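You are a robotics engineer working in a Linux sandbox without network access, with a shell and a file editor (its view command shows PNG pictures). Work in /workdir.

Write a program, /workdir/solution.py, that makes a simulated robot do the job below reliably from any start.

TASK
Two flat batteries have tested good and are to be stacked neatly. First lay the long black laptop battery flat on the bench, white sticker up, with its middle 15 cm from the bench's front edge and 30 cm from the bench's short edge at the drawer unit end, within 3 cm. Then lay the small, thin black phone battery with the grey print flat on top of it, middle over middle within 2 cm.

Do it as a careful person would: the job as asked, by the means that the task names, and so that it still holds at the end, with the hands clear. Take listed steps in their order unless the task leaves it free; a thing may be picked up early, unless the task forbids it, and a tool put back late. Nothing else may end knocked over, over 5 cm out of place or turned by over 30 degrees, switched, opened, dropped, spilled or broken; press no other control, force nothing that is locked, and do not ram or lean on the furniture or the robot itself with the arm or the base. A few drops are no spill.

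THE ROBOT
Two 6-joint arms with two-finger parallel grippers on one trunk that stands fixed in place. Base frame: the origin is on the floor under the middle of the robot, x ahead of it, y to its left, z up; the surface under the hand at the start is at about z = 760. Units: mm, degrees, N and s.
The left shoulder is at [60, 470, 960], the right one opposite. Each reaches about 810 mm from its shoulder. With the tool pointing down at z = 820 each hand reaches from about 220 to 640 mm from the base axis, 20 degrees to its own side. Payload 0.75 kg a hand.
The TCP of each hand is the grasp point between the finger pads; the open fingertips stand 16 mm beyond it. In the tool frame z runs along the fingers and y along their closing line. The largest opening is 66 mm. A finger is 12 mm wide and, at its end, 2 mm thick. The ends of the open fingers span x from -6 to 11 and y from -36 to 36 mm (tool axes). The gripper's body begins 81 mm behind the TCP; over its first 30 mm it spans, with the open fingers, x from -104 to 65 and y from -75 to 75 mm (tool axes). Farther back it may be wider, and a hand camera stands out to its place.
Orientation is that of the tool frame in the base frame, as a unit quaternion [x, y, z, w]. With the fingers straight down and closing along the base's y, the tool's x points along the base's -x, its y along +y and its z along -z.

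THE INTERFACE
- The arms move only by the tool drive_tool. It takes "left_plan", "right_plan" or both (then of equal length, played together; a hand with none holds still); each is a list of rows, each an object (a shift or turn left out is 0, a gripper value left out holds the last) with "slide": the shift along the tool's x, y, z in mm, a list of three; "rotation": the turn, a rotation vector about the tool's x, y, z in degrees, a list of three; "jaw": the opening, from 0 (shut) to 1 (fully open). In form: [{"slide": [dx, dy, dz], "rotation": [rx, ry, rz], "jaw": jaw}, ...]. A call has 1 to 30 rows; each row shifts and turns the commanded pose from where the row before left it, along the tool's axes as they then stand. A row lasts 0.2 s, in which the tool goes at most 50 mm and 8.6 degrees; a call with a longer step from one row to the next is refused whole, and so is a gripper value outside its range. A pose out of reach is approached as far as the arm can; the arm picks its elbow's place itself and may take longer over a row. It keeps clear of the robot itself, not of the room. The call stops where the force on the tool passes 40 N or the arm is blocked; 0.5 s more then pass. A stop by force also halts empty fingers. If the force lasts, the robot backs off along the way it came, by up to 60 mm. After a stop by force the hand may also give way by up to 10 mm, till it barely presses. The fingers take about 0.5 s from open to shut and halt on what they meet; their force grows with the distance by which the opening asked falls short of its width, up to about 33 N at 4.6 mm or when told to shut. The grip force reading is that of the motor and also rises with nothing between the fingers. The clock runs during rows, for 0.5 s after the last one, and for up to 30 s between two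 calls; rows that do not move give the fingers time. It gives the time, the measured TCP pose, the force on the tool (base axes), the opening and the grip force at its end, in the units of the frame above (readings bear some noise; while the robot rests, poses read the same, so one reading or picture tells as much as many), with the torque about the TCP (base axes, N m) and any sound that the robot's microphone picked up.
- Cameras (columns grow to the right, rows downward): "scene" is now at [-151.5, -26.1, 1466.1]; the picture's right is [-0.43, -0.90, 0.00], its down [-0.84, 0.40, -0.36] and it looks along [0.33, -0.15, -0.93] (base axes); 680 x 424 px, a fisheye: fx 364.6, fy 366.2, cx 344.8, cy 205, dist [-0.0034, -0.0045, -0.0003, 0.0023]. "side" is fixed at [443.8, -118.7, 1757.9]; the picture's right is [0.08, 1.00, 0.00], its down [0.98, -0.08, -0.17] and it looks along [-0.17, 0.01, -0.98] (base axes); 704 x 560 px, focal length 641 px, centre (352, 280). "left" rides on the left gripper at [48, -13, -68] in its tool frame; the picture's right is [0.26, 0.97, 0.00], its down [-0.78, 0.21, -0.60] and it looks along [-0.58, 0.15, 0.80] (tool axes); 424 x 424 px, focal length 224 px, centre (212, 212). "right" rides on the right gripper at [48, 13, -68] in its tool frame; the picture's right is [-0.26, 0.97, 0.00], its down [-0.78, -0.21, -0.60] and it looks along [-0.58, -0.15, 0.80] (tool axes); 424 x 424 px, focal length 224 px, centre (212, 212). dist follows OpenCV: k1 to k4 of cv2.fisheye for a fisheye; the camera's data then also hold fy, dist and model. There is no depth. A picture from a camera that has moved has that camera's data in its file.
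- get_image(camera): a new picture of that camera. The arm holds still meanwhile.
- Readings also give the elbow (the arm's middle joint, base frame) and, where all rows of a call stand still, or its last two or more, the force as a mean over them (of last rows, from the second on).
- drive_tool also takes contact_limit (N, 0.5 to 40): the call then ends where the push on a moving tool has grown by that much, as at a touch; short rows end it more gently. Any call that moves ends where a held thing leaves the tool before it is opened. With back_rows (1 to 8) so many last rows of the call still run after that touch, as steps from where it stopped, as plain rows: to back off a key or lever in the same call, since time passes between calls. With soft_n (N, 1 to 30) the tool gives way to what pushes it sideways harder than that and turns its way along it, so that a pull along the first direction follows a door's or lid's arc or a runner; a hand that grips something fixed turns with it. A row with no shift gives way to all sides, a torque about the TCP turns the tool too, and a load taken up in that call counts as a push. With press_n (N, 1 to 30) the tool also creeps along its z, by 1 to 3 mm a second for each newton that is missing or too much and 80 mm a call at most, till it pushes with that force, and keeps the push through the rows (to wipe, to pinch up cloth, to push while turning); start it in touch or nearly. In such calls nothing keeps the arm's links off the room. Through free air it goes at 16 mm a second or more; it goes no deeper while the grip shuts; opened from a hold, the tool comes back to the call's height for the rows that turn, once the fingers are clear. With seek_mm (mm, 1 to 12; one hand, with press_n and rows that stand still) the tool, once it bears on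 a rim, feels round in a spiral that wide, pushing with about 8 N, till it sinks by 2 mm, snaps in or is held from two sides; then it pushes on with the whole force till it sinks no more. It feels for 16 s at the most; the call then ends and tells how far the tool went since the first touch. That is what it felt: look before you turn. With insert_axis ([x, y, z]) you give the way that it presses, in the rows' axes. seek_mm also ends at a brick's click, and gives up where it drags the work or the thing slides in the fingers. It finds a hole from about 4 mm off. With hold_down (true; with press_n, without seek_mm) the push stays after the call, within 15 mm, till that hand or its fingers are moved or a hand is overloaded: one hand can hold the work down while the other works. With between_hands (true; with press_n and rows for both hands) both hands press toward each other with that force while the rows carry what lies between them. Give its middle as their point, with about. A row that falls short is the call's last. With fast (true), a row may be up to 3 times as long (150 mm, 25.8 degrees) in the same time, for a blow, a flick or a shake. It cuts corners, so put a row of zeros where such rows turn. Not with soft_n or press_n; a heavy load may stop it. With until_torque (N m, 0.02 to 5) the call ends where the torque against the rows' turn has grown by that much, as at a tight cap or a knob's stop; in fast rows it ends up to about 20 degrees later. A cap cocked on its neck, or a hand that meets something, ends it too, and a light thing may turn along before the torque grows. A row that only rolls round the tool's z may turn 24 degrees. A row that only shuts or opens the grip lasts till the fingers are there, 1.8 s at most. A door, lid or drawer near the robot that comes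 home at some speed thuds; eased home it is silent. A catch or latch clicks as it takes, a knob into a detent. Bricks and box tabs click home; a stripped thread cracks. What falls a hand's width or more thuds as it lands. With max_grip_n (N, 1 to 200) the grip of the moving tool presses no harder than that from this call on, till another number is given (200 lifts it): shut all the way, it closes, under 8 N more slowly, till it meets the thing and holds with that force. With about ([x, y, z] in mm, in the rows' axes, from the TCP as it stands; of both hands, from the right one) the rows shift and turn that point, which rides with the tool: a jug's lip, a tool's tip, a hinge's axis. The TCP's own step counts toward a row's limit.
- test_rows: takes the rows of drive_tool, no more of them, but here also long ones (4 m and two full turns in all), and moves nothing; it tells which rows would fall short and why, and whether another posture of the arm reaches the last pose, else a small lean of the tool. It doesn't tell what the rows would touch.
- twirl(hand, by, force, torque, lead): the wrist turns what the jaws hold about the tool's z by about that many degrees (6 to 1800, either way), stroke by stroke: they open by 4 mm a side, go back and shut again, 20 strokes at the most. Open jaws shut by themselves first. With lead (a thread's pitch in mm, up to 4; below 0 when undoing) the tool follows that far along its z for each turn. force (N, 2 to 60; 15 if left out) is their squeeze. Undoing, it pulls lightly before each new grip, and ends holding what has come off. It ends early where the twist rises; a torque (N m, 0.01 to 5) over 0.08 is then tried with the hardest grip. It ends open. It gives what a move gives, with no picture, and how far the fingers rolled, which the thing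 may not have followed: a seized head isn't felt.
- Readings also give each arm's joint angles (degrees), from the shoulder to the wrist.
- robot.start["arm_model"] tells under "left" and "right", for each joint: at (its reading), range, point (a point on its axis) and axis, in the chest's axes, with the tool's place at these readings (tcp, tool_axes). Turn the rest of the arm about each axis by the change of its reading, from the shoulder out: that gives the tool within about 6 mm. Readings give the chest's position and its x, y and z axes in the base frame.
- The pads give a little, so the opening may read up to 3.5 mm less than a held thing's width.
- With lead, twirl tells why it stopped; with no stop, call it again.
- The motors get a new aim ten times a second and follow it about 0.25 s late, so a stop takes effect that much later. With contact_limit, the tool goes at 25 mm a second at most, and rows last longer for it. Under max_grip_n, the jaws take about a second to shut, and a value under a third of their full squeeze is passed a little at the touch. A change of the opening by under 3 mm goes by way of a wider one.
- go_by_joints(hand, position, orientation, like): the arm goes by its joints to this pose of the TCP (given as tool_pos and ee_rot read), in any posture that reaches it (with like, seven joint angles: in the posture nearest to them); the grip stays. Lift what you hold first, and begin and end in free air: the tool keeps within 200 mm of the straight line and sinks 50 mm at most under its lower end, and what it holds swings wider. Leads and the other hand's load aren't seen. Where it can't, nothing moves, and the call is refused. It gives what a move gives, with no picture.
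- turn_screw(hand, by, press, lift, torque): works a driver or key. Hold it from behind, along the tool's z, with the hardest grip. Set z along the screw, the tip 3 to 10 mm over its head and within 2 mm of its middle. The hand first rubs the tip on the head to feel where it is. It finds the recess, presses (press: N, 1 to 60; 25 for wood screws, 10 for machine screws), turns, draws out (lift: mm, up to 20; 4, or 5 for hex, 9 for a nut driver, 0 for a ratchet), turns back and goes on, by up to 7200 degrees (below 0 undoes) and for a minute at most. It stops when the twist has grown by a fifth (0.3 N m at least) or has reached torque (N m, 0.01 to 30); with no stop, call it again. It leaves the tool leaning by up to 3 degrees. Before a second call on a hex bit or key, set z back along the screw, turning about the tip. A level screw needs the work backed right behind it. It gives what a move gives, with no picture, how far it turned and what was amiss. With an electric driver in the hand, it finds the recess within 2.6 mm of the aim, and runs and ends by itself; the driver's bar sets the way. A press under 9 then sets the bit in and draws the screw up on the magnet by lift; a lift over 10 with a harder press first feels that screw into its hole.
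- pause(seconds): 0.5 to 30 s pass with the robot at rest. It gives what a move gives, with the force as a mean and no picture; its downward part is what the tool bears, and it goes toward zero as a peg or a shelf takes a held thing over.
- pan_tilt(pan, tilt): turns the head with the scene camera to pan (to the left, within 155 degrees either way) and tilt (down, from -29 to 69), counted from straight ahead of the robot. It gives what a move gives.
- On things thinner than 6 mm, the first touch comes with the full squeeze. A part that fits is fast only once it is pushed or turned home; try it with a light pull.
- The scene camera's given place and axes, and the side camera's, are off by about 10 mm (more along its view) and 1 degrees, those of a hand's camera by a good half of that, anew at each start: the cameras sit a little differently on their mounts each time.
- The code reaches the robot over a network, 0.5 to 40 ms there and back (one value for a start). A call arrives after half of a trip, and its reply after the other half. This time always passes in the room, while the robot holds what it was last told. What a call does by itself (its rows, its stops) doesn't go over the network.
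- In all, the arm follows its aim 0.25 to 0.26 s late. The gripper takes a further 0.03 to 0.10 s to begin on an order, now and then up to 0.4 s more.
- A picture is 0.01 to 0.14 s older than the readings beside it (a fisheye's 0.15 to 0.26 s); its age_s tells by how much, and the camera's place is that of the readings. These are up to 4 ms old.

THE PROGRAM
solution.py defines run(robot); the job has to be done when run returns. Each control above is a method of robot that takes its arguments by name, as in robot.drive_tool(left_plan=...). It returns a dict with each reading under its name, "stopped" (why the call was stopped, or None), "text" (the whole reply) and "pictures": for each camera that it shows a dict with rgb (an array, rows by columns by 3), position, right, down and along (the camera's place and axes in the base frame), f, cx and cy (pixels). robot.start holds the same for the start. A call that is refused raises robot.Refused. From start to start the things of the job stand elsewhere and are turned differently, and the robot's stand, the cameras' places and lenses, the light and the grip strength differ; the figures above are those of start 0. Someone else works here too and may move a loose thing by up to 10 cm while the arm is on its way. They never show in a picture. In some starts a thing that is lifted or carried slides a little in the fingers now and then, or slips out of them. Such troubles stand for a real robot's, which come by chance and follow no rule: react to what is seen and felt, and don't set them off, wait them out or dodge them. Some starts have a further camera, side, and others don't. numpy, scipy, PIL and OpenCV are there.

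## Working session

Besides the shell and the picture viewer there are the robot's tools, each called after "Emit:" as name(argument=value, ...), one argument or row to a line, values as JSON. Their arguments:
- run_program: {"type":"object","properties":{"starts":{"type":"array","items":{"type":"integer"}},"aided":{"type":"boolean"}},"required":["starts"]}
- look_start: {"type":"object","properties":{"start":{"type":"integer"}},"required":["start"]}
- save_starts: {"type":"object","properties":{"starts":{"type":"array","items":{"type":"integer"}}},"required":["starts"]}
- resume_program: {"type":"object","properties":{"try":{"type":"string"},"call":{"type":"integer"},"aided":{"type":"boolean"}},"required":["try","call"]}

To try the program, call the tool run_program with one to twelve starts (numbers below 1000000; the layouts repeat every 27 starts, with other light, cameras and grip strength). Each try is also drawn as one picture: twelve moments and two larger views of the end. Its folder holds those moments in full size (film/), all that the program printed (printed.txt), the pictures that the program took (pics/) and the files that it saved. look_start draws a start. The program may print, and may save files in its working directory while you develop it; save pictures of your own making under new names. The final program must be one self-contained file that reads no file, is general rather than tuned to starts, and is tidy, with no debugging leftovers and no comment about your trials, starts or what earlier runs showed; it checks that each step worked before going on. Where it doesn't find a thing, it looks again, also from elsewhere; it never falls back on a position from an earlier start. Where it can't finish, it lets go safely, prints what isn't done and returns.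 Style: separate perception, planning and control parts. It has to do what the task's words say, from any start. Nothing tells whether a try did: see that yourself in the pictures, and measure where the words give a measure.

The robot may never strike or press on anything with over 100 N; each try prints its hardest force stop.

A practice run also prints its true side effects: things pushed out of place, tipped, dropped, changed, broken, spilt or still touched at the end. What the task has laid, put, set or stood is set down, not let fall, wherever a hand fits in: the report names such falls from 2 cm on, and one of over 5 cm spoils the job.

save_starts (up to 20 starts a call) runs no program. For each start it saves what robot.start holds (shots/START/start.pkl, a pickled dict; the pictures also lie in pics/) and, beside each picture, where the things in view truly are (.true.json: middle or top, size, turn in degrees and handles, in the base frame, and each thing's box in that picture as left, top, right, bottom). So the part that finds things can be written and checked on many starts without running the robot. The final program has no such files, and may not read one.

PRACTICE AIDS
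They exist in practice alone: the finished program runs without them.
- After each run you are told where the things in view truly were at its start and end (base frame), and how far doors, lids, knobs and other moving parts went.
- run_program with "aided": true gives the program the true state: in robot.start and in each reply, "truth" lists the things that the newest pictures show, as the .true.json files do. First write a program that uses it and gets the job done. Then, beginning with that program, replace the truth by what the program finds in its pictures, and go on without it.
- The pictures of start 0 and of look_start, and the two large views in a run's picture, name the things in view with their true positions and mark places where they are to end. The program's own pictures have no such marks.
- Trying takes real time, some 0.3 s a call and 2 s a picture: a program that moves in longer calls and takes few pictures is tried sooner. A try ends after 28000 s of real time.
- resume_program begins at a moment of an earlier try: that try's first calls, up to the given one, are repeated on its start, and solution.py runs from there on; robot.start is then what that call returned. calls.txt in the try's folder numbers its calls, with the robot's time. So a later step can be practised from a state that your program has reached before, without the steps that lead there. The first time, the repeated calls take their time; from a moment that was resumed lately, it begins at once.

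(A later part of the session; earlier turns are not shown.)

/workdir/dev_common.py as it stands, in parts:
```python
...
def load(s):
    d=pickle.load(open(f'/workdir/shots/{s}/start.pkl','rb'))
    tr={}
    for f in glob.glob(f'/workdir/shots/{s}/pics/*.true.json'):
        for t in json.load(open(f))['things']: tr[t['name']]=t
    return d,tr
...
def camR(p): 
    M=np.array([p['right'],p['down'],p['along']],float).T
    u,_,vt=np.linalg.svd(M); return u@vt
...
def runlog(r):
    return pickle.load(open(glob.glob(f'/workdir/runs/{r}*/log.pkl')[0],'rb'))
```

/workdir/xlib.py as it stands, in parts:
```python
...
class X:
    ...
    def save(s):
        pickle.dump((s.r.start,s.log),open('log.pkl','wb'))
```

View /workdir/viz/a.png

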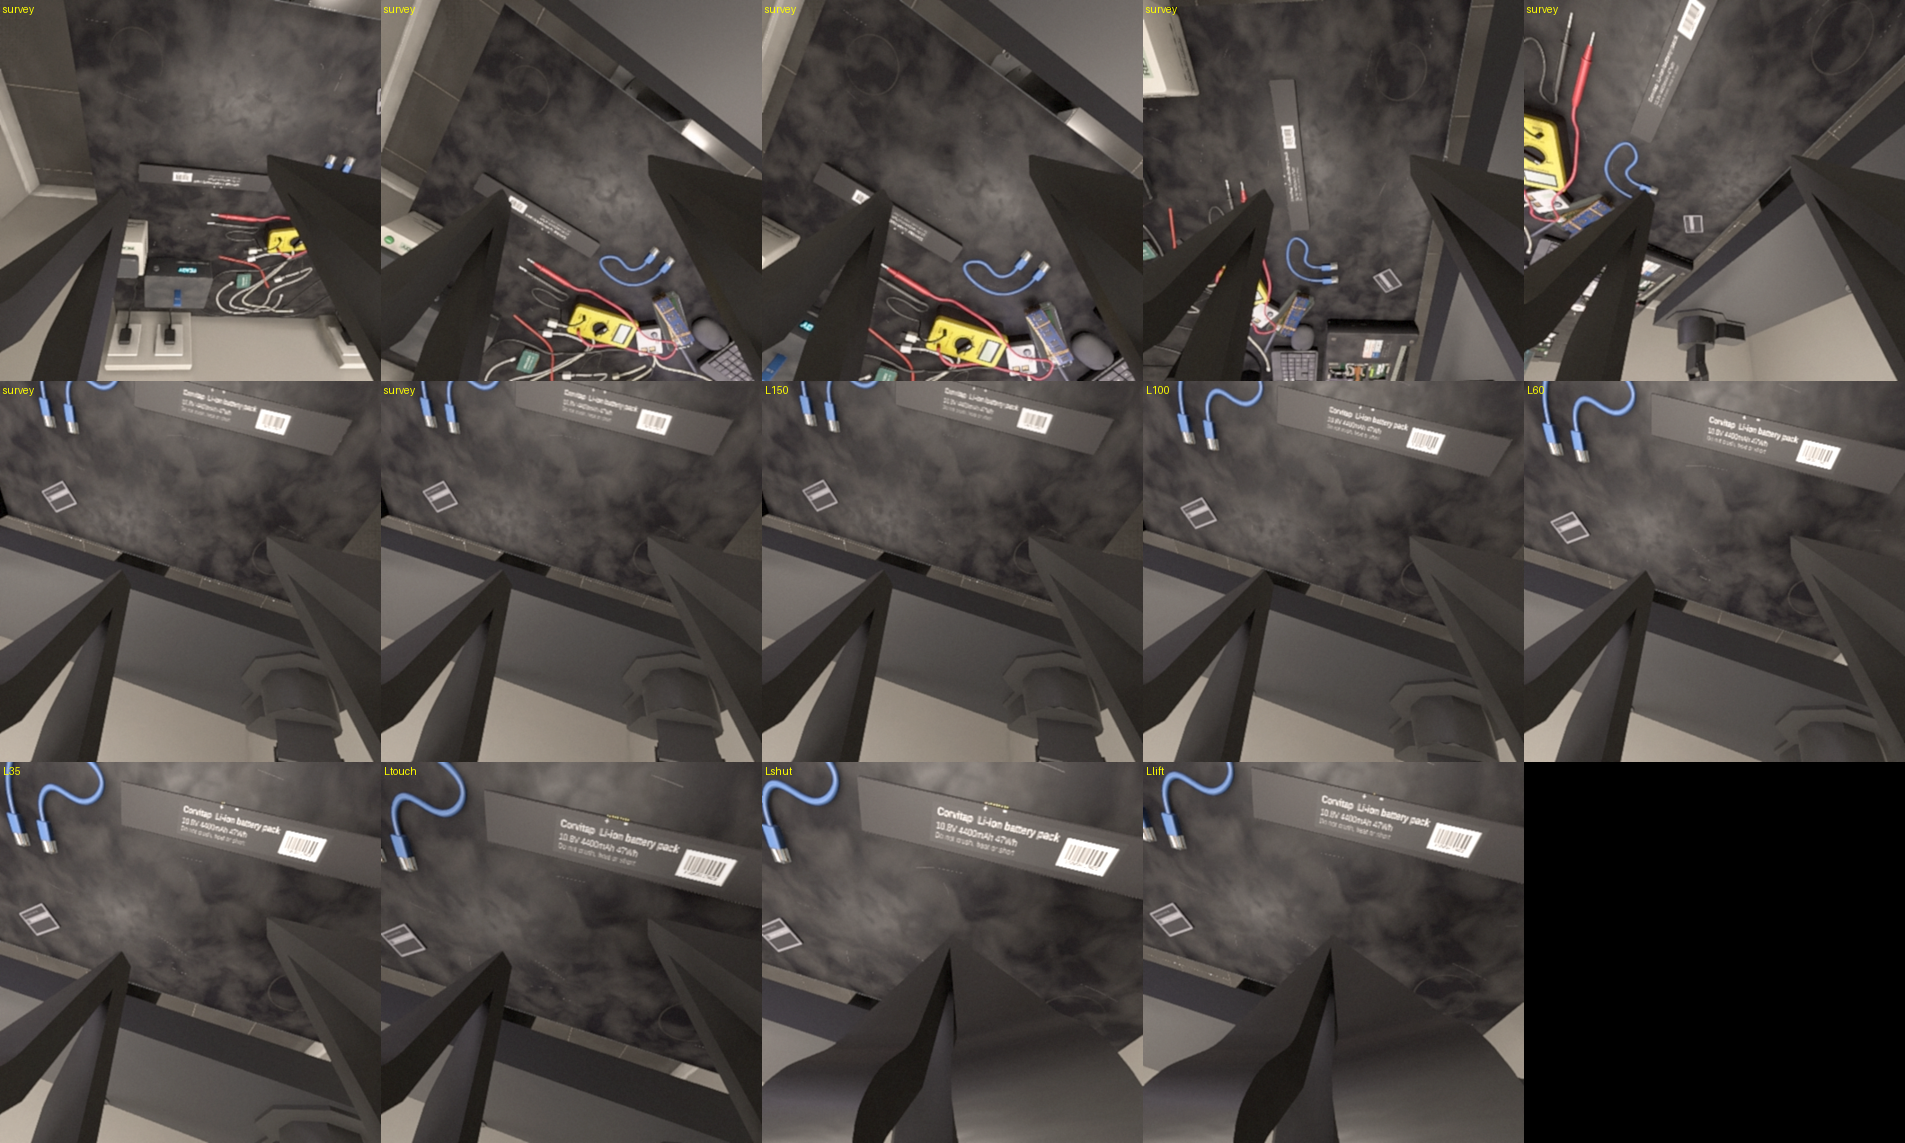

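View /workdir/viz/b.png

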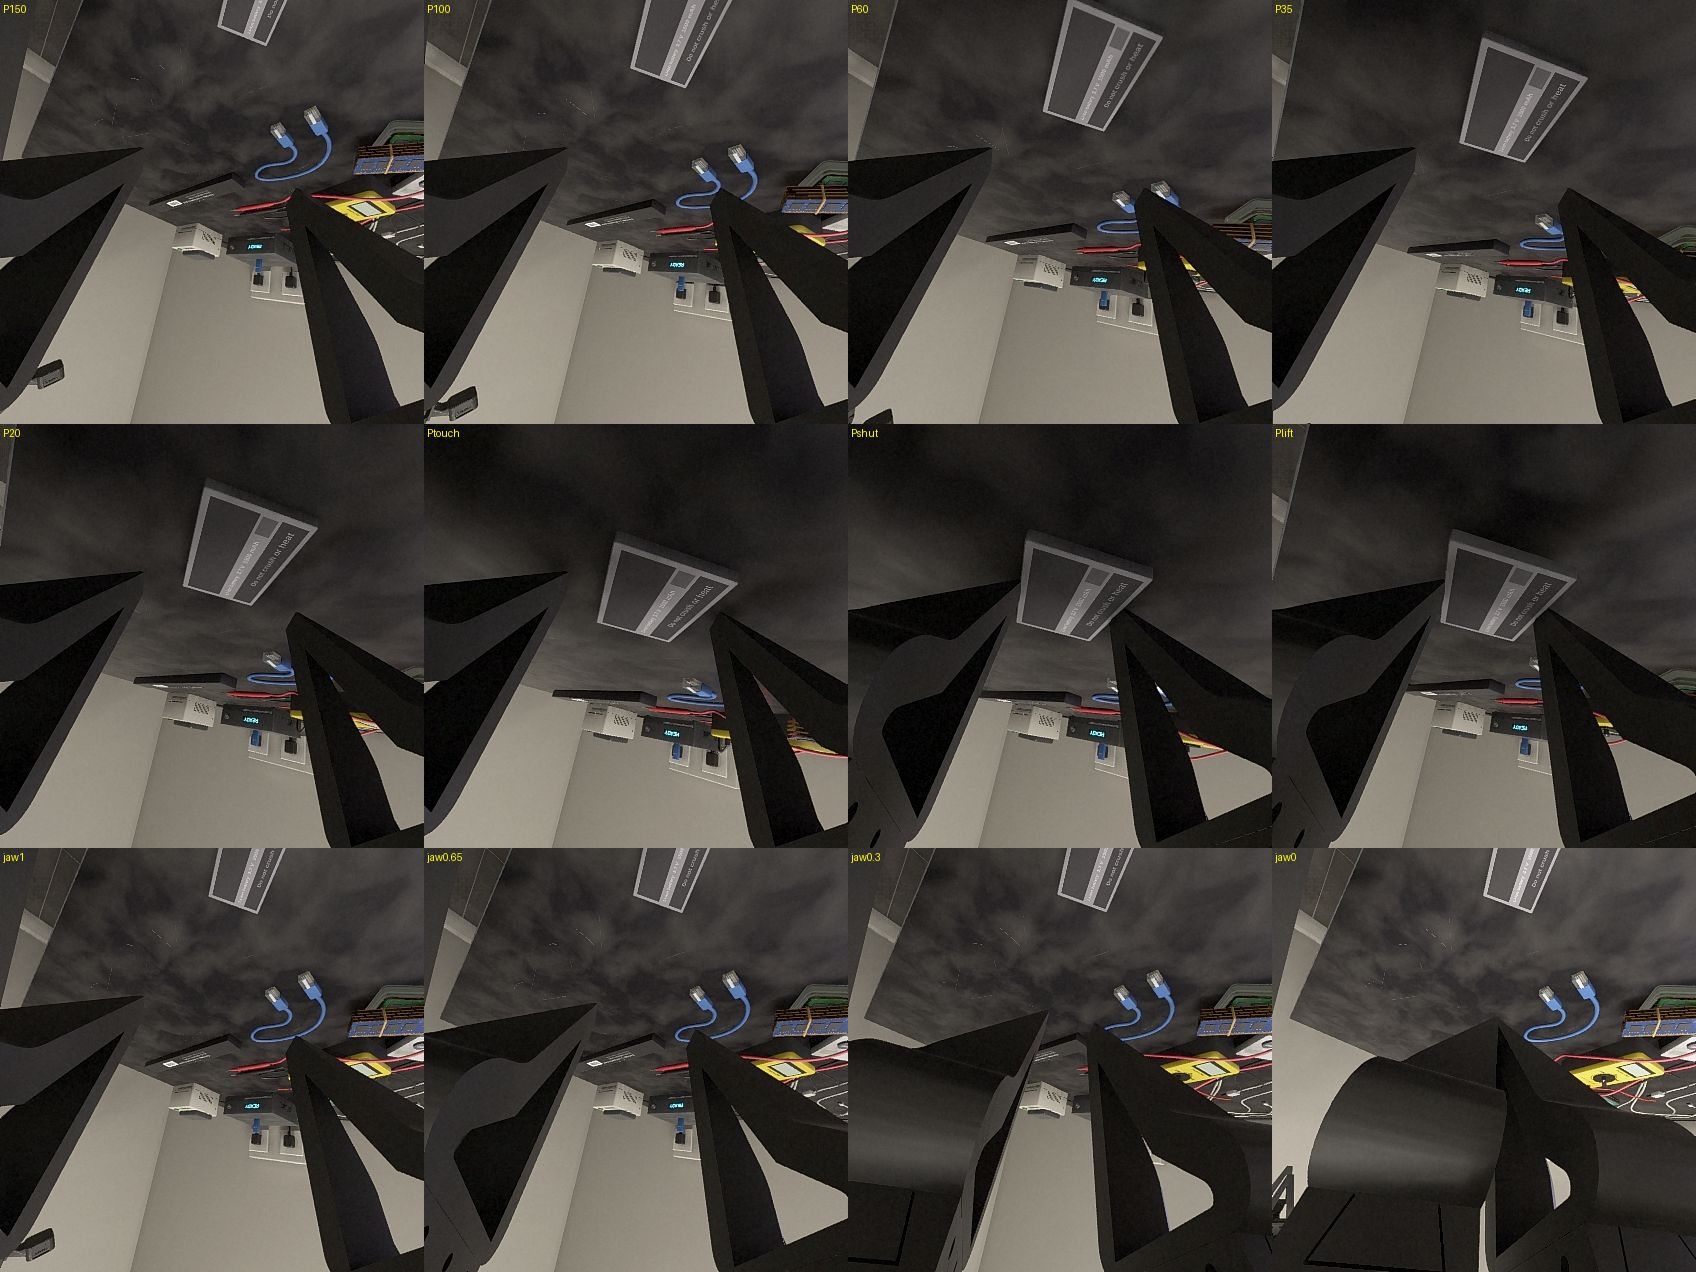

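```bash
cd /workdir; cat > t1.py <<'EOF'
from dev_common import *
import cv2
st,log=runlog('005_start0')
def get(tag,c): return [e for e in log if e[0]==tag and e[1]==c][0][2]['pictures'][c]
p=get('P60','left'); im=p['rgb']
src=np.float32([[1072-848,0],[1162-848,37],[1104-848,131],[1043-848,111]])
S=10
dst=np.float32([[0,0],[0,43],[61,43],[61,0]])*S+50
H=cv2.getPerspectiveTransform(src,dst)
a=cv2.warpPerspective(im,H,(710,530),flags=cv2.INTER_CUBIC)
p=get('Ltouch','right'); im2=p['rgb']
c=cv2.resize(im2[10:170,100:424],None,fx=4,fy=4,interpolation=cv2.INTER_CUBIC)
b=cv2.resize(get('P35','left')['rgb'][20:240,100:330],None,fx=3,fy=3,interpolation=cv2.INTER_CUBIC)
S=Image.new('RGB',(1400,1300));S.paste(Image.fromarray(a),(0,0));S.paste(Image.fromarray((255*(b/255.)**.6).astype(np.uint8)),(710,0));S.paste(Image.fromarray(c),(0,660));S.save('viz/a.png')
EOF
python3 t1.py
```

```text
(no output)
```

View /workdir/viz/a.png

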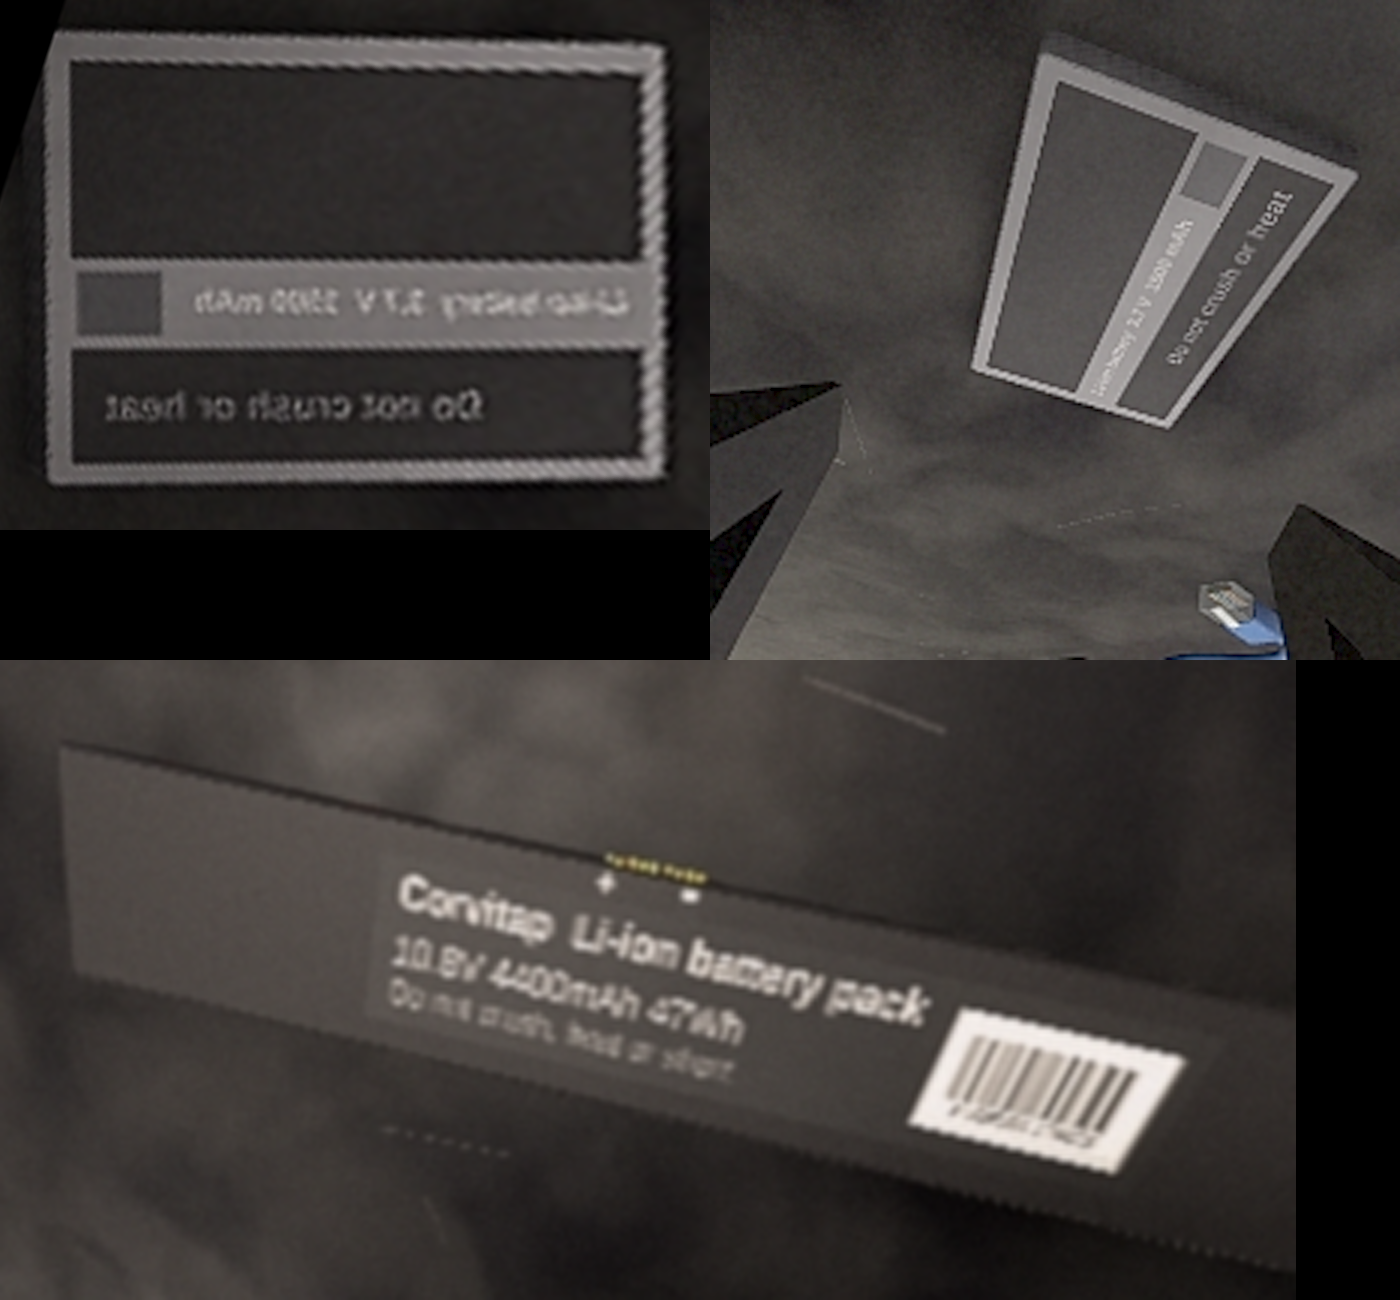

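```bash
cd /workdir; grep -h survey runs/005_start0/printed.txt | cut -c1-400 | tail -3; python3 - <<'EOF'
from dev_common import *
np.set_printoptions(precision=0,suppress=True)
def back(p,uv,z):
    d=camR(p)@np.array([(uv[0]-p['cx'])/p['f'],(uv[1]-p['cy'])/p['f'],1]); t=np.array(p['position']); return t+d*(z-t[2])/d[2]
d,tr=load(4);p=d['pictures']['side']
c=np.array([198,-156]);R=Rot.from_euler('z',-45,degrees=True).as_matrix()[:2,:2]
for uv in [(0,200),(225,90)]: print('wall',R.T@(back(p,uv,0)[:2]-c))
# platform corner by triangulation from two side views
def ray(p,uv):
    d=camR(p)@np.array([(uv[0]-p['cx'])/p['f'],(uv[1]-p['cy'])/p['f'],1]); return np.array(p['position']),d/np.linalg.norm(d)
def tri(rs):
    A=sum(np.eye(3)-np.outer(d,d) for t,d in rs); b=sum((np.eye(3)-np.outer(d,d))@t for t,d in rs); return np.linalg.solve(A,b)
p0=load(0)[0]['pictures']['side']
print('platform top corner',tri([ray(p,(53,20)),ray(p0,(8,232))]))
for z in (830,850,870,890): print(z,back(p,(53,20),z),back(p,(600,135),z),back(p0,(8,232),z),back(p0,(400,201),z))
EOF
```

```text
survey right t 16.4 cmd [ 420. -200. 1030.] err [-2.4 -2.6  1.8] rot [-0.4 -0.1 -0. ] F [-15.0, -9.5, -5.9] w 66.0 0.0 stop None
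survey right t 19.1 cmd [ 380. -250. 1050.] err [ 25.1  33.1 -19.7] rot [ -14.7   13.4 -108.2] F [13.0, 10.0, 3.6] w 66.0 0.0 stop None
survey right t 19.9 cmd [ 330. -150. 1080.] err [ 75.1 -66.9 -49.6] rot [ -22.1    8.  -152.6] F [2.1, 3.0, -4.8] w 66.0 0.0 stop None
wall [ 591. -686.]
wall [ -27. -672.]
platform top corner [ 163. -606.  819.]
830 [ 171. -588.  830.] [186. 162. 830.] [ 168. -611.  830.] [166. -24. 830.]
850 [ 185. -575.  850.] [200. 157. 850.] [ 174. -600.  850.] [172. -26. 850.]
870 [ 199. -562.  870.] [214. 153. 870.] [ 180. -590.  870.] [178. -28. 870.]
890 [ 213. -549.  890.] [227. 148. 890.] [ 186. -579.  890.] [184. -30. 890.]
```

```bash
cd /workdir; cat > xlib.py <<'EOF'
import numpy as np, pickle
from scipy.spatial.transform import Rotation
np.set_printoptions(precision=1,suppress=True,linewidth=200)
SH={'left':np.array([60,470,960.]),'right':np.array([60,-470,960.])}
DOWN=Rotation.from_matrix(np.diag([-1.,1,-1]))
TIP=np.array([0,0,16.])
def wrap(a,around=0.): return (a-around+180)%360-180+around
def attitude(h,lean=0.,roll=0.): return Rotation.from_euler('ZXY',[h,roll,-lean],degrees=True)*DOWN
def angles(R):
    h,r,l=(R*DOWN.inv()).as_euler('ZXY',degrees=True); return np.array([h,-l,r])
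def azim(h,p): d=p-SH[h]; return np.degrees(np.arctan2(d[1],d[0]))
def at(c,h,R): return np.array([c[0],c[1],760+h])-R.apply(TIP)
class X:
    def __init__(s,robot):
        s.r=robot; s.last=robot.start; s.log=[]; s.moves=[]; s.out=open('out.txt','w')
        s.cmd={h:s.pose(h) for h in SH}
    def p(s,*a): print(*a,file=s.out,flush=True)
    def pose(s,h): return np.array(s.last[h+'_tool_pos'],float),Rotation.from_quat(s.last[h+'_ee_rot'])
    def rows(s,h,p0,R0,p1,R1,step=35.,astep=7.,jaw=None):
        a0,a1=angles(R0),angles(R1); a0[0]=wrap(a0[0],azim(h,p0)); a1[0]=wrap(a1[0],azim(h,p1))
        n=int(max(1,np.ceil(np.linalg.norm(p1-p0)/step),np.ceil(np.linalg.norm(a1-a0)/astep)))
        out=[];R=R0
        for i in range(1,n+1):
            Rn=attitude(*(a0+(a1-a0)*i/n))
            row={'slide':R.inv().apply((p1-p0)/n).tolist(),'rotation':(R.inv()*Rn).as_rotvec(degrees=True).tolist()}
            if jaw is not None: row['jaw']=jaw
            out.append(row); R=Rn
        return out
    def drive(s,h,rows,**k):
        s.last=s.r.drive_tool(**{h+'_plan':rows},**k)
        if s.last['stopped'] or not s.last['text'].startswith('clock'): s.p('!!',s.last['stopped'],'|',s.last['text'].split('clock')[0])
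        return s.last
    def go(s,h,p,R,hold=1,step=35.,jaw=None,tag='',**k):
        p=np.array(p,float)
        p0,R0=s.cmd[h]
        rows=s.rows(h,p0,R0,p,R,step=step,jaw=jaw)+[{}]*hold
        s.cmd[h]=(p,R)
        while rows:
            s.drive(h,rows[:30],**k); rows=rows[30:]
            if s.last['stopped']: s.cmd[h]=s.pose(h); break
        s.show(h,tag)
    def settle(s,h,p,R,tol=2,n=4,tag='',**k):
        p=np.array(p,float)
        for i in range(n):
            q,Q=s.pose(h)
            if np.linalg.norm(q-p)<tol: break
            s.go(h,s.cmd[h][0]+p-q,R,tag=tag+str(i),**k)
    def show(s,h,tag=''):
        q,Q=s.pose(h);p,R=s.cmd[h];l=s.last
        s.moves.append((tag,h,s.cmd[h],{k:v for k,v in l.items() if k not in('truth','pictures')}))
        s.p(tag,h[0],'at',q,'err',q-p,'rot',angles(Q)-angles(R),'F',l[h+'_force'],'w',l[h+'_width'])
    def pic(s,c,tag=''):
        r=s.r.get_image(camera=c); s.log.append((tag,c,r,{k:v for k,v in s.last.items() if k not in('truth','pictures')})); return r
    def save(s):
        pickle.dump((s.r.start,s.log),open('log.pkl','wb')); pickle.dump(s.moves,open('moves.pkl','wb'))
EOF
cat > e3.py <<'EOF'
def run(robot):
    x=X(robot)
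    def truth(r): return {t['name']:t for t in r['truth']}
    x.go('left',[300,480,1050],attitude(0),tag='park')
    x.go('right',[330,-480,1050],attitude(0),tag='park')
    robot.pan_tilt(pan=-5,tilt=50)
    x.pic('scene','parked'); T=truth(x.pic('side','parked'))
    for p,hd,ln in [([320,-300,1060],100,-15),([380,-250,1060],100,-15),([330,-200,1060],60,-25),([340,-180,1080],0,-20),([360,-200,1060],-45,-20)]:
        x.go('right',p,attitude(hd,ln),tag='survey'); x.pic('right','survey')
    L=np.array(T['laptop battery']['centre'])
    G=np.array(T['bench end']['top'][:2])+Rotation.from_euler('z',T['bench end']['yaw']+90,degrees=True).apply([-50,20,0])[:2]
    hd=T['laptop battery']['yaw']+180; R=attitude(hd,18)
    for h in [150,100,60,35]:
        x.go('right',at(L,h,R),R,tag=f'L{h}'); x.pic('right',f'L{h}')
    T=truth(x.pic('side','L')); 
    if np.linalg.norm(T['laptop battery']['centre']-L)>3: x.p('MOVED',L,T['laptop battery'])
    L=np.array(T['laptop battery']['centre']); hd=wrap(T['laptop battery']['yaw']+180,hd); R=attitude(hd,18)
    x.settle('right',at(L,32,R),R,tag='hover'); x.pic('right','Lhover')
    x.settle('right',at(L,5,R),R,tag='low',step=10); x.pic('right','Llow')
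    x.drive('right',[{'jaw':0}]); x.show('right','shut'); x.pic('right','Lshut')
    x.settle('right',at(L,25,R),R,tag='lift',step=10,tol=4); x.pic('right','Llift')
    x.p(truth(x.pic('side','lifted'))['laptop battery'])
    for f in (.25,.5,.75,1):
        x.settle('right',at(L[:2]+f*(G-L[:2]),25,R),R,tag='carry',step=15,tol=4,n=2)
    x.pic('right','Lcarried'); x.p(truth(x.pic('side','carried'))['laptop battery'])
    x.settle('right',at(G,3,R),R,tag='lower',step=8,tol=2,n=4); x.pic('right','Ldown')
    x.drive('right',[{'jaw':1}]); x.show('right','open')
    x.settle('right',at(G,100,R),R,tag='away',tol=20); x.pic('right','Laway')
    x.go('right',[330,-480,1050],attitude(0),tag='park')
    T=truth(x.pic('side','placed')); x.p(G,T['laptop battery']); x.pic('scene','placed')
    P=np.array(T['phone battery']['centre'])
    rad=azim('left',P); hd=T['phone battery']['yaw']; hd=(hd-rad+90)%180-90+rad
    if P[0]>500: hd=np.clip(hd,rad-30,rad+30)
    x.go('left',[420,250,1000],attitude(rad,0),tag='over'); x.pic('left','over')
    R=attitude(hd,30)
    for h in [150,100,60,35,20]:
        x.go('left',at(P,h,R),R,tag=f'P{h}'); x.pic('left',f'P{h}')
    T=truth(x.pic('side','P'))
    if np.linalg.norm(T['phone battery']['centre']-P)>3: x.p('MOVED',P,T['phone battery'])
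    R=attitude(azim('left',np.r_[G,0]),30)
    x.settle('left',at(P,60,R),R,tag='up',tol=10)
    for h in [60,40,25]:
        x.settle('left',at(G,16+h,R),R,tag=f'G{h}',tol=4); x.pic('left',f'G{h}')
    x.settle('left',at(P,150,R),R,tag='up',tol=30)
    for j in [1,.65,.3,0]:
        x.drive('left',[{'jaw':j},{},{}]); x.pic('left',f'jaw{j}')
    R=attitude(10,50); x.go('right',[450,-400,1000],R)
    for j in [1,.65,.3,0]:
        x.drive('right',[{'jaw':j},{},{}]); x.pic('right',f'jaw{j}')
    x.save()
EOF
cat xlib.py e3.py > solution.py
```

```text
(no output)
```

Emit:
run_program(
  starts=[1,3,9,16,29],
  aided=true,
)

```text
start 1: the program ran to its end; ended at 86 s after 95 calls; force stops 0; side effects: none; picture: runs/006_start1/film.png
truly, at the start (base frame, mm): laptop battery middle [488.0, -207.0, 768.0], turned -90.0 degrees; bench end top [400.0, -140.0, 760.0], turned -90.0 degrees; phone battery middle [294.0, 62.0, 762.0], turned -171.0 degrees; second network plug middle [417.0, 40.0, 765.0], turned -90.0 degrees; first network plug middle [417.0, 80.0, 765.0], turned -90.0 degrees; blue patch lead middle [477.0, 23.0, 763.0]; print key middle [617.0, -390.0, 831.0], slid to -0.0 (shut 0.0, open 2.0); blue memory bundle middle [506.0, 162.0, 785.0], turned -114.0 degrees; label printer middle [655.0, -362.0, 802.0], turned -90.0 degrees; black banana plug middle [596.0, -7.0, 795.0], turned -166.0 degrees; green memory bundle middle [520.0, 185.0, 770.0], turned -126.0 degrees; meter dial middle [604.0, 38.0, 800.0], turned to -60.0 degrees (shut -60.0, open 60.0); cable test key middle [562.0, 156.0, 785.0], slid to -0.0 (shut 0.0, open 2.0); red test lead middle [587.0, 104.0, 788.0]; clear memory tray middle [522.0, 183.0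, 768.0], turned -126.0 degrees; multimeter middle [602.0, 44.0, 778.0], turned -166.0 degrees
truly, at the end (base frame, mm): laptop battery middle [350.0, -118.0, 768.0], turned -90.0 degrees; bench end top [400.0, -140.0, 760.0], turned -90.0 degrees; phone battery middle [294.0, 62.0, 762.0], turned -171.0 degrees; first network plug latch middle [409.0, 80.0, 770.0], slid to -0.0 (shut 0.0, open 1.0); first network plug middle [417.0, 80.0, 765.0], turned -90.0 degrees; second network plug middle [417.0, 40.0, 765.0], turned -90.0 degrees; print key middle [617.0, -390.0, 831.0], slid to -0.0 (shut 0.0, open 2.0); blue patch lead middle [477.0, 23.0, 763.0]; blue memory bundle middle [506.0, 162.0, 785.0], turned -114.0 degrees; green memory bundle middle [520.0, 185.0, 770.0], turned -126.0 degrees; label printer middle [655.0, -362.0, 802.0], turned -90.0 degrees; clear memory tray middle [522.0, 183.0, 768.0], turned -126.0 degrees; cable test key middle [562.0, 156.0, 785.0], slid to -0.0 (shut 0.0, open 2.0); computer mouse middle [499.0, 272.0, 774.0], turned -102.0 degrees; red test lead middle [587.0, 104.0, 788.0]; mouse main button middle [492.0, 301.0, 779.0], slid to -0.0 (shut 0.0, open 1.0)
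truly, parts that move: print key slides from 0 (shut) to 2 (open) mm: -0 at the start, -0 to -0 on the way, -0 at the end; meter dial turns from -60 (shut) to 60 (open) degrees: -60 at the start, -60 to -60 on the way, -60 at the end; cable test key slides from 0 (shut) to 2 (open) mm: -0 at the start, -0 to -0 on the way, -0 at the end; laptop fan wheel turns from 0 (shut) to 360 (open) degrees: 0 at the start, 0 to 0 on the way, 0 at the end; laptop lid turns from 0 (shut) to 130 (open) degrees: -0 at the start, -0 to -0 on the way, -0 at the end; left arrow key slides from 0 (shut) to 3 (open) mm: -0 at the start, -0 to -0 on the way, -0 at the end; down arrow key slides from 0 (shut) to 3 (open) mm: -0 at the start, -0 to -0 on the way, -0 at the end; right arrow key slides from 0 (shut) to 3 (open) mm: -0 at the start, -0 to -0 on the way, -0 at the end

start 3: the program ran to its end; ended at 87 s after 100 calls; force stops 0; side effects: none; picture: runs/006_start3/film.png
truly, at the start (base frame, mm): laptop battery middle [461.0, -79.0, 768.0], turned -90.0 degrees; bench end top [400.0, -40.0, 760.0], turned -90.0 degrees; phone battery middle [312.0, 189.0, 762.0], turned -46.0 degrees; second network plug middle [417.0, 140.0, 765.0], turned -90.0 degrees; first network plug middle [417.0, 180.0, 765.0], turned -90.0 degrees; blue patch lead middle [477.0, 123.0, 763.0]; blue memory bundle middle [506.0, 261.0, 785.0], turned -114.0 degrees; green memory bundle middle [520.0, 285.0, 770.0], turned -126.0 degrees; cable test key middle [562.0, 256.0, 785.0], slid to -0.0 (shut 0.0, open 2.0); clear memory tray middle [523.0, 283.0, 768.0], turned -126.0 degrees; meter dial middle [604.0, 138.0, 800.0], turned to -60.0 degrees (shut -60.0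, open 60.0); red test lead middle [588.0, 204.0, 788.0]; multimeter middle [602.0, 144.0, 778.0], turned -166.0 degrees; computer mouse middle [499.0, 372.0, 774.0], turned -102.0 degrees; cable tester middle [586.0, 263.0, 772.0], turned -136.0 degrees; red test probe middle [569.0, -15.0, 765.0], turned -93.0 degrees
truly, at the end (base frame, mm): laptop battery middle [349.0, -19.0, 768.0], turned -92.0 degrees; bench end top [400.0, -40.0, 760.0], turned -90.0 degrees; phone battery middle [312.0, 189.0, 762.0], turned -46.0 degrees; first network plug middle [417.0, 180.0, 765.0], turned -90.0 degrees; second network plug middle [417.0, 140.0, 765.0], turned -90.0 degrees; blue memory bundle middle [506.0, 261.0, 785.0], turned -114.0 degrees; blue patch lead middle [477.0, 123.0, 763.0]; print key middle [617.0, -290.0, 831.0], slid to -0.0 (shut 0.0, open 2.0); green memory bundle middle [520.0, 285.0, 770.0], turned -126.0 degrees; clear memory tray middle [523.0, 283.0, 768.0], turned -126.0 degrees; computer mouse middle [499.0, 372.0, 774.0], turned -102.0 degrees; cable test key middle [562.0, 256.0, 785.0], slid to -0.0 (shut 0.0, open 2.0); mouse main button middle [492.0, 401.0, 779.0], slid to -0.0 (shut 0.0, open 1.0); red test lead middle [588.0, 204.0, 788.0]; mouse menu button middle [517.0, 396.0, 779.0], slid to -0.0 (shut 0.0, open 1.0); laptop middle [334.0, 516.0, 780.0], turned -96.0 degrees
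truly, parts that move: cable test key slides from 0 (shut) to 2 (open) mm: -0 at the start, -0 to -0 on the way, -0 at the end; meter dial turns from -60 (shut) to 60 (open) degrees: -60 at the start, -60 to -60 on the way, -60 at the end; laptop lid turns from 0 (shut) to 130 (open) degrees: -0 at the start, -0 to -0 on the way, -0 at the end; laptop fan wheel turns from 0 (shut) to 360 (open) degrees: 0 at the start, 0 to 0 on the way, 0 at the end; pad full stop key slides from 0 (shut) to 3 (open) mm: -0 at the start, -0 to -0 on the way, -0 at the end; pad zero key slides from 0 (shut) to 3 (open) mm: -0 at the start, -0 to -0 on the way, -0 at the end; right arrow key slides from 0 (shut) to 3 (open) mm: -0 at the start, -0 to -0 on the way, -0 at the end; pad enter key slides from 0 (shut) to 3 (open) mm: -0 at the start, -0 to -0 on the way, -0 at the end

start 9: the program ran to its end; ended at 85 s after 98 calls; force stops 0; side effects: none; picture: runs/006_start9/film.png
truly, at the start (base frame, mm): laptop battery middle [573.0, -201.0, 768.0], turned -135.0 degrees; bench end top [537.0, -99.0, 760.0], turned -135.0 degrees; phone battery middle [638.0, 113.0, 762.0], turned 166.0 degrees; print key middle [514.0, -429.0, 831.0], slid to -0.0 (shut 0.0, open 2.0); second network plug middle [677.0, 16.0, 765.0], turned -135.0 degrees; first network plug middle [705.0, 45.0, 765.0], turned -135.0 degrees; blue patch lead middle [707.0, -38.0, 763.0]; label printer middle [561.0, -436.0, 802.0], turned -135.0 degrees; red test probe middle [675.0, -201.0, 765.0], turned -138.0 degrees; black test probe middle [690.0, -223.0, 765.0], turned -138.0 degrees; computer power button middle [667.0, -434.0, 796.0], slid to -0.0 (shut 0.0, open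 2.0); black test lead middle [752.0, -203.0, 774.0]; black banana plug middle [771.0, -143.0, 795.0], turned 149.0 degrees
truly, at the end (base frame, mm): laptop battery middle [568.0, -204.0, 768.0], turned -139.0 degrees; bench end top [537.0, -99.0, 760.0], turned -135.0 degrees; phone battery middle [638.0, 113.0, 762.0], turned 166.0 degrees; first network plug middle [705.0, 45.0, 765.0], turned -135.0 degrees; print key middle [514.0, -429.0, 831.0], slid to -0.0 (shut 0.0, open 2.0); second network plug middle [677.0, 16.0, 765.0], turned -135.0 degrees; blue patch lead middle [707.0, -38.0, 763.0]; label printer middle [561.0, -436.0, 802.0], turned -135.0 degrees; blue memory bundle middle [825.0, 40.0, 785.0], turned -159.0 degrees; green memory bundle middle [852.0, 46.0, 770.0], turned -171.0 degrees; clear memory tray middle [852.0, 43.0, 768.0], turned -171.0 degrees; cable test key middle [861.0, -4.0, 785.0], slid to -0.0 (shut 0.0, open 2.0); computer mouse middle [899.0, 123.0, 774.0], turned -147.0 degrees; red test lead middle [842.0, -59.0, 788.0]; computer power button middle [667.0, -434.0, 796.0], slid to -0.0 (shut 0.0, open 2.0); mouse main button middle [914.0, 148.0, 779.0], slid to -0.0 (shut 0.0, open 1.0)
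truly, parts that move: print key slides from 0 (shut) to 2 (open) mm: -0 at the start, -0 to -0 on the way, -0 at the end; computer power button slides from 0 (shut) to 2 (open) mm: -0 at the start, -0 to -0 on the way, -0 at the end; meter dial turns from -60 (shut) to 60 (open) degrees: -60 at the start, -60 to -60 on the way, -60 at the end; top drawer slides from 0 (shut) to 400 (open) mm: 0 at the start, 0 to 0 on the way, 0 at the end; cable test key slides from 0 (shut) to 2 (open) mm: -0 at the start, -0 to -0 on the way, -0 at the end; mouse main button slides from 0 (shut) to 1 (open) mm: -0 at the start, -0 to -0 on the way, -0 at the end; second network plug latch slides from 0 (shut) to 1 (open) mm: -0 at the start, -0 to -0 on the way, -0 at the end; first network plug latch slides from 0 (shut) to 1 (open) mm: -0 at the start, -0 to -0 on the way, -0 at the end

start 16: the program ran to its end; ended at 88 s after 99 calls; force stops 0; side effects: none; picture: runs/006_start16/film.png
truly, at the start (base frame, mm): laptop battery middle [553.0, -192.0, 768.0], turned -135.0 degrees; bench end top [537.0, -99.0, 760.0], turned -135.0 degrees; phone battery middle [631.0, 165.0, 762.0], turned 59.0 degrees; print key middle [514.0, -429.0, 831.0], slid to -0.0 (shut 0.0, open 2.0); label printer middle [561.0, -436.0, 802.0], turned -135.0 degrees; red test probe middle [675.0, -201.0, 765.0], turned -138.0 degrees; black test probe middle [690.0, -223.0, 765.0], turned -138.0 degrees; second network plug middle [677.0, 16.0, 765.0], turned -135.0 degrees; black test lead middle [752.0, -203.0, 774.0]; first network plug middle [705.0, 45.0, 765.0], turned -135.0 degrees; blue patch lead middle [707.0, -38.0, 763.0]; black banana plug middle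 [771.0, -144.0, 795.0], turned 149.0 degrees; red banana plug middle [801.0, -162.0, 795.0], turned 149.0 degrees; usb stick middle [752.0, -433.0, 832.0], turned -135.0 degrees; meter dial middle [808.0, -117.0, 800.0], turned to -60.0 degrees (shut -60.0, open 60.0); white tablet cable usb plug middle [809.0, -230.0, 764.0], turned -120.0 degrees
truly, at the end (base frame, mm): laptop battery middle [488.0, -148.0, 768.0], turned -135.0 degrees; bench end top [537.0, -99.0, 760.0], turned -135.0 degrees; phone battery middle [632.0, 165.0, 762.0], turned 58.0 degrees; print key middle [514.0, -429.0, 831.0], slid to -0.0 (shut 0.0, open 2.0); first network plug middle [705.0, 45.0, 765.0], turned -135.0 degrees; second network plug middle [677.0, 16.0, 765.0], turned -135.0 degrees; label printer middle [561.0, -436.0, 802.0], turned -135.0 degrees; blue memory bundle middle [825.0, 39.0, 785.0], turned -159.0 degrees; blue patch lead middle [707.0, -38.0, 763.0]; green memory bundle middle [852.0, 46.0, 770.0], turned -171.0 degrees; clear memory tray middle [852.0, 43.0, 768.0], turned -171.0 degrees; computer power button middle [667.0, -434.0, 796.0], slid to -0.0 (shut 0.0, open 2.0); computer mouse middle [899.0, 123.0, 774.0], turned -147.0 degrees; cable test key middle [861.0, -4.0, 785.0], slid to -0.0 (shut 0.0, open 2.0); mouse main button middle [914.0, 148.0, 779.0], slid to -0.0 (shut 0.0, open 1.0); laptop middle [883.0, 341.0, 780.0], turned -141.0 degrees
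truly, parts that move: print key slides from 0 (shut) to 2 (open) mm: -0 at the start, -0 to -0 on the way, -0 at the end; meter dial turns from -60 (shut) to 60 (open) degrees: -60 at the start, -60 to -60 on the way, -60 at the end; computer power button slides from 0 (shut) to 2 (open) mm: -0 at the start, -0 to -0 on the way, -0 at the end; top drawer slides from 0 (shut) to 400 (open) mm: 0 at the start, 0 to 0 on the way, 0 at the end; cable test key slides from 0 (shut) to 2 (open) mm: -0 at the start, -0 to -0 on the way, -0 at the end; mouse main button slides from 0 (shut) to 1 (open) mm: -0 at the start, -0 to -0 on the way, -0 at the end; mouse wheel turns from 0 (shut) to 360 (open) degrees: 0 at the start, 0 to 0 on the way, 0 at the end; first network plug latch slides from 0 (shut) to 1 (open) mm: -0 at the start, -0 to -0 on the way, -0 at the end

start 29: the program ran to its end; ended at 88 s after 100 calls; force stops 1, the hardest at 40 N; side effects: none; picture: runs/006_start29/film.png
truly, at the start (base frame, mm): laptop battery middle [520.0, -159.0, 768.0], turned -90.0 degrees; bench end top [450.0, -90.0, 760.0], turned -90.0 degrees; phone battery middle [355.0, 133.0, 762.0], turned -107.0 degrees; second network plug middle [467.0, 90.0, 765.0], turned -90.0 degrees; first network plug middle [467.0, 130.0, 765.0], turned -90.0 degrees; print key middle [667.0, -340.0, 831.0], slid to -0.0 (shut 0.0, open 2.0); blue patch lead middle [527.0, 73.0, 763.0]; label printer middle [705.0, -312.0, 802.0], turned -90.0 degrees; blue memory bundle middle [556.0, 212.0, 785.0], turned -114.0 degrees; red test probe middle [619.0, -65.0, 765.0], turned -93.0 degrees; black test probe middle [645.0, -70.0, 765.0], turned -93.0 degrees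; green memory bundle middle [570.0, 235.0, 770.0], turned -126.0 degrees; clear memory tray middle [572.0, 233.0, 768.0], turned -126.0 degrees; cable test key middle [612.0, 206.0, 785.0], slid to -0.0 (shut 0.0, open 2.0); red test lead middle [637.0, 154.0, 788.0]; meter dial middle [654.0, 88.0, 800.0], turned to -60.0 degrees (shut -60.0, open 60.0)
truly, at the end (base frame, mm): laptop battery middle [488.0, -153.0, 768.0], turned -84.0 degrees; bench end top [450.0, -90.0, 760.0], turned -90.0 degrees; phone battery middle [355.0, 133.0, 762.0], turned -107.0 degrees; first network plug middle [467.0, 130.0, 765.0], turned -90.0 degrees; second network plug middle [467.0, 90.0, 765.0], turned -90.0 degrees; blue patch lead middle [527.0, 73.0, 763.0]; blue memory bundle middle [556.0, 212.0, 785.0], turned -114.0 degrees; green memory bundle middle [570.0, 235.0, 770.0], turned -126.0 degrees; clear memory tray middle [572.0, 233.0, 768.0], turned -126.0 degrees; print key middle [667.0, -340.0, 831.0], slid to -0.0 (shut 0.0, open 2.0); cable test key middle [612.0, 206.0, 785.0], slid to -0.0 (shut 0.0, open 2.0); computer mouse middle [549.0, 322.0, 774.0], turned -102.0 degrees; red test lead middle [637.0, 154.0, 788.0]; mouse main button middle [542.0, 351.0, 779.0], slid to -0.0 (shut 0.0, open 1.0); cable tester middle [636.0, 213.0, 772.0], turned -136.0 degrees; mouse menu button middle [567.0, 346.0, 779.0], slid to -0.0 (shut 0.0, open 1.0)
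truly, parts that move: print key slides from 0 (shut) to 2 (open) mm: -0 at the start, -0 to -0 on the way, -0 at the end; cable test key slides from 0 (shut) to 2 (open) mm: -0 at the start, -0 to -0 on the way, -0 at the end; meter dial turns from -60 (shut) to 60 (open) degrees: -60 at the start, -60 to -60 on the way, -60 at the end; battery lock slider slides from 0 (shut) to 3 (open) mm: 0 at the start, 0 to 0 on the way, 0 at the end; laptop fan wheel turns from 0 (shut) to 360 (open) degrees: 0 at the start, 0 to 0 on the way, 0 at the end; laptop lid turns from 0 (shut) to 130 (open) degrees: -0 at the start, -0 to -0 on the way, -0 at the end; right arrow key slides from 0 (shut) to 3 (open) mm: -0 at the start, -0 to -0 on the way, -0 at the end; pad zero key slides from 0 (shut) to 3 (open) mm: -0 at the start, -0 to -0 on the way, -0 at the end
```

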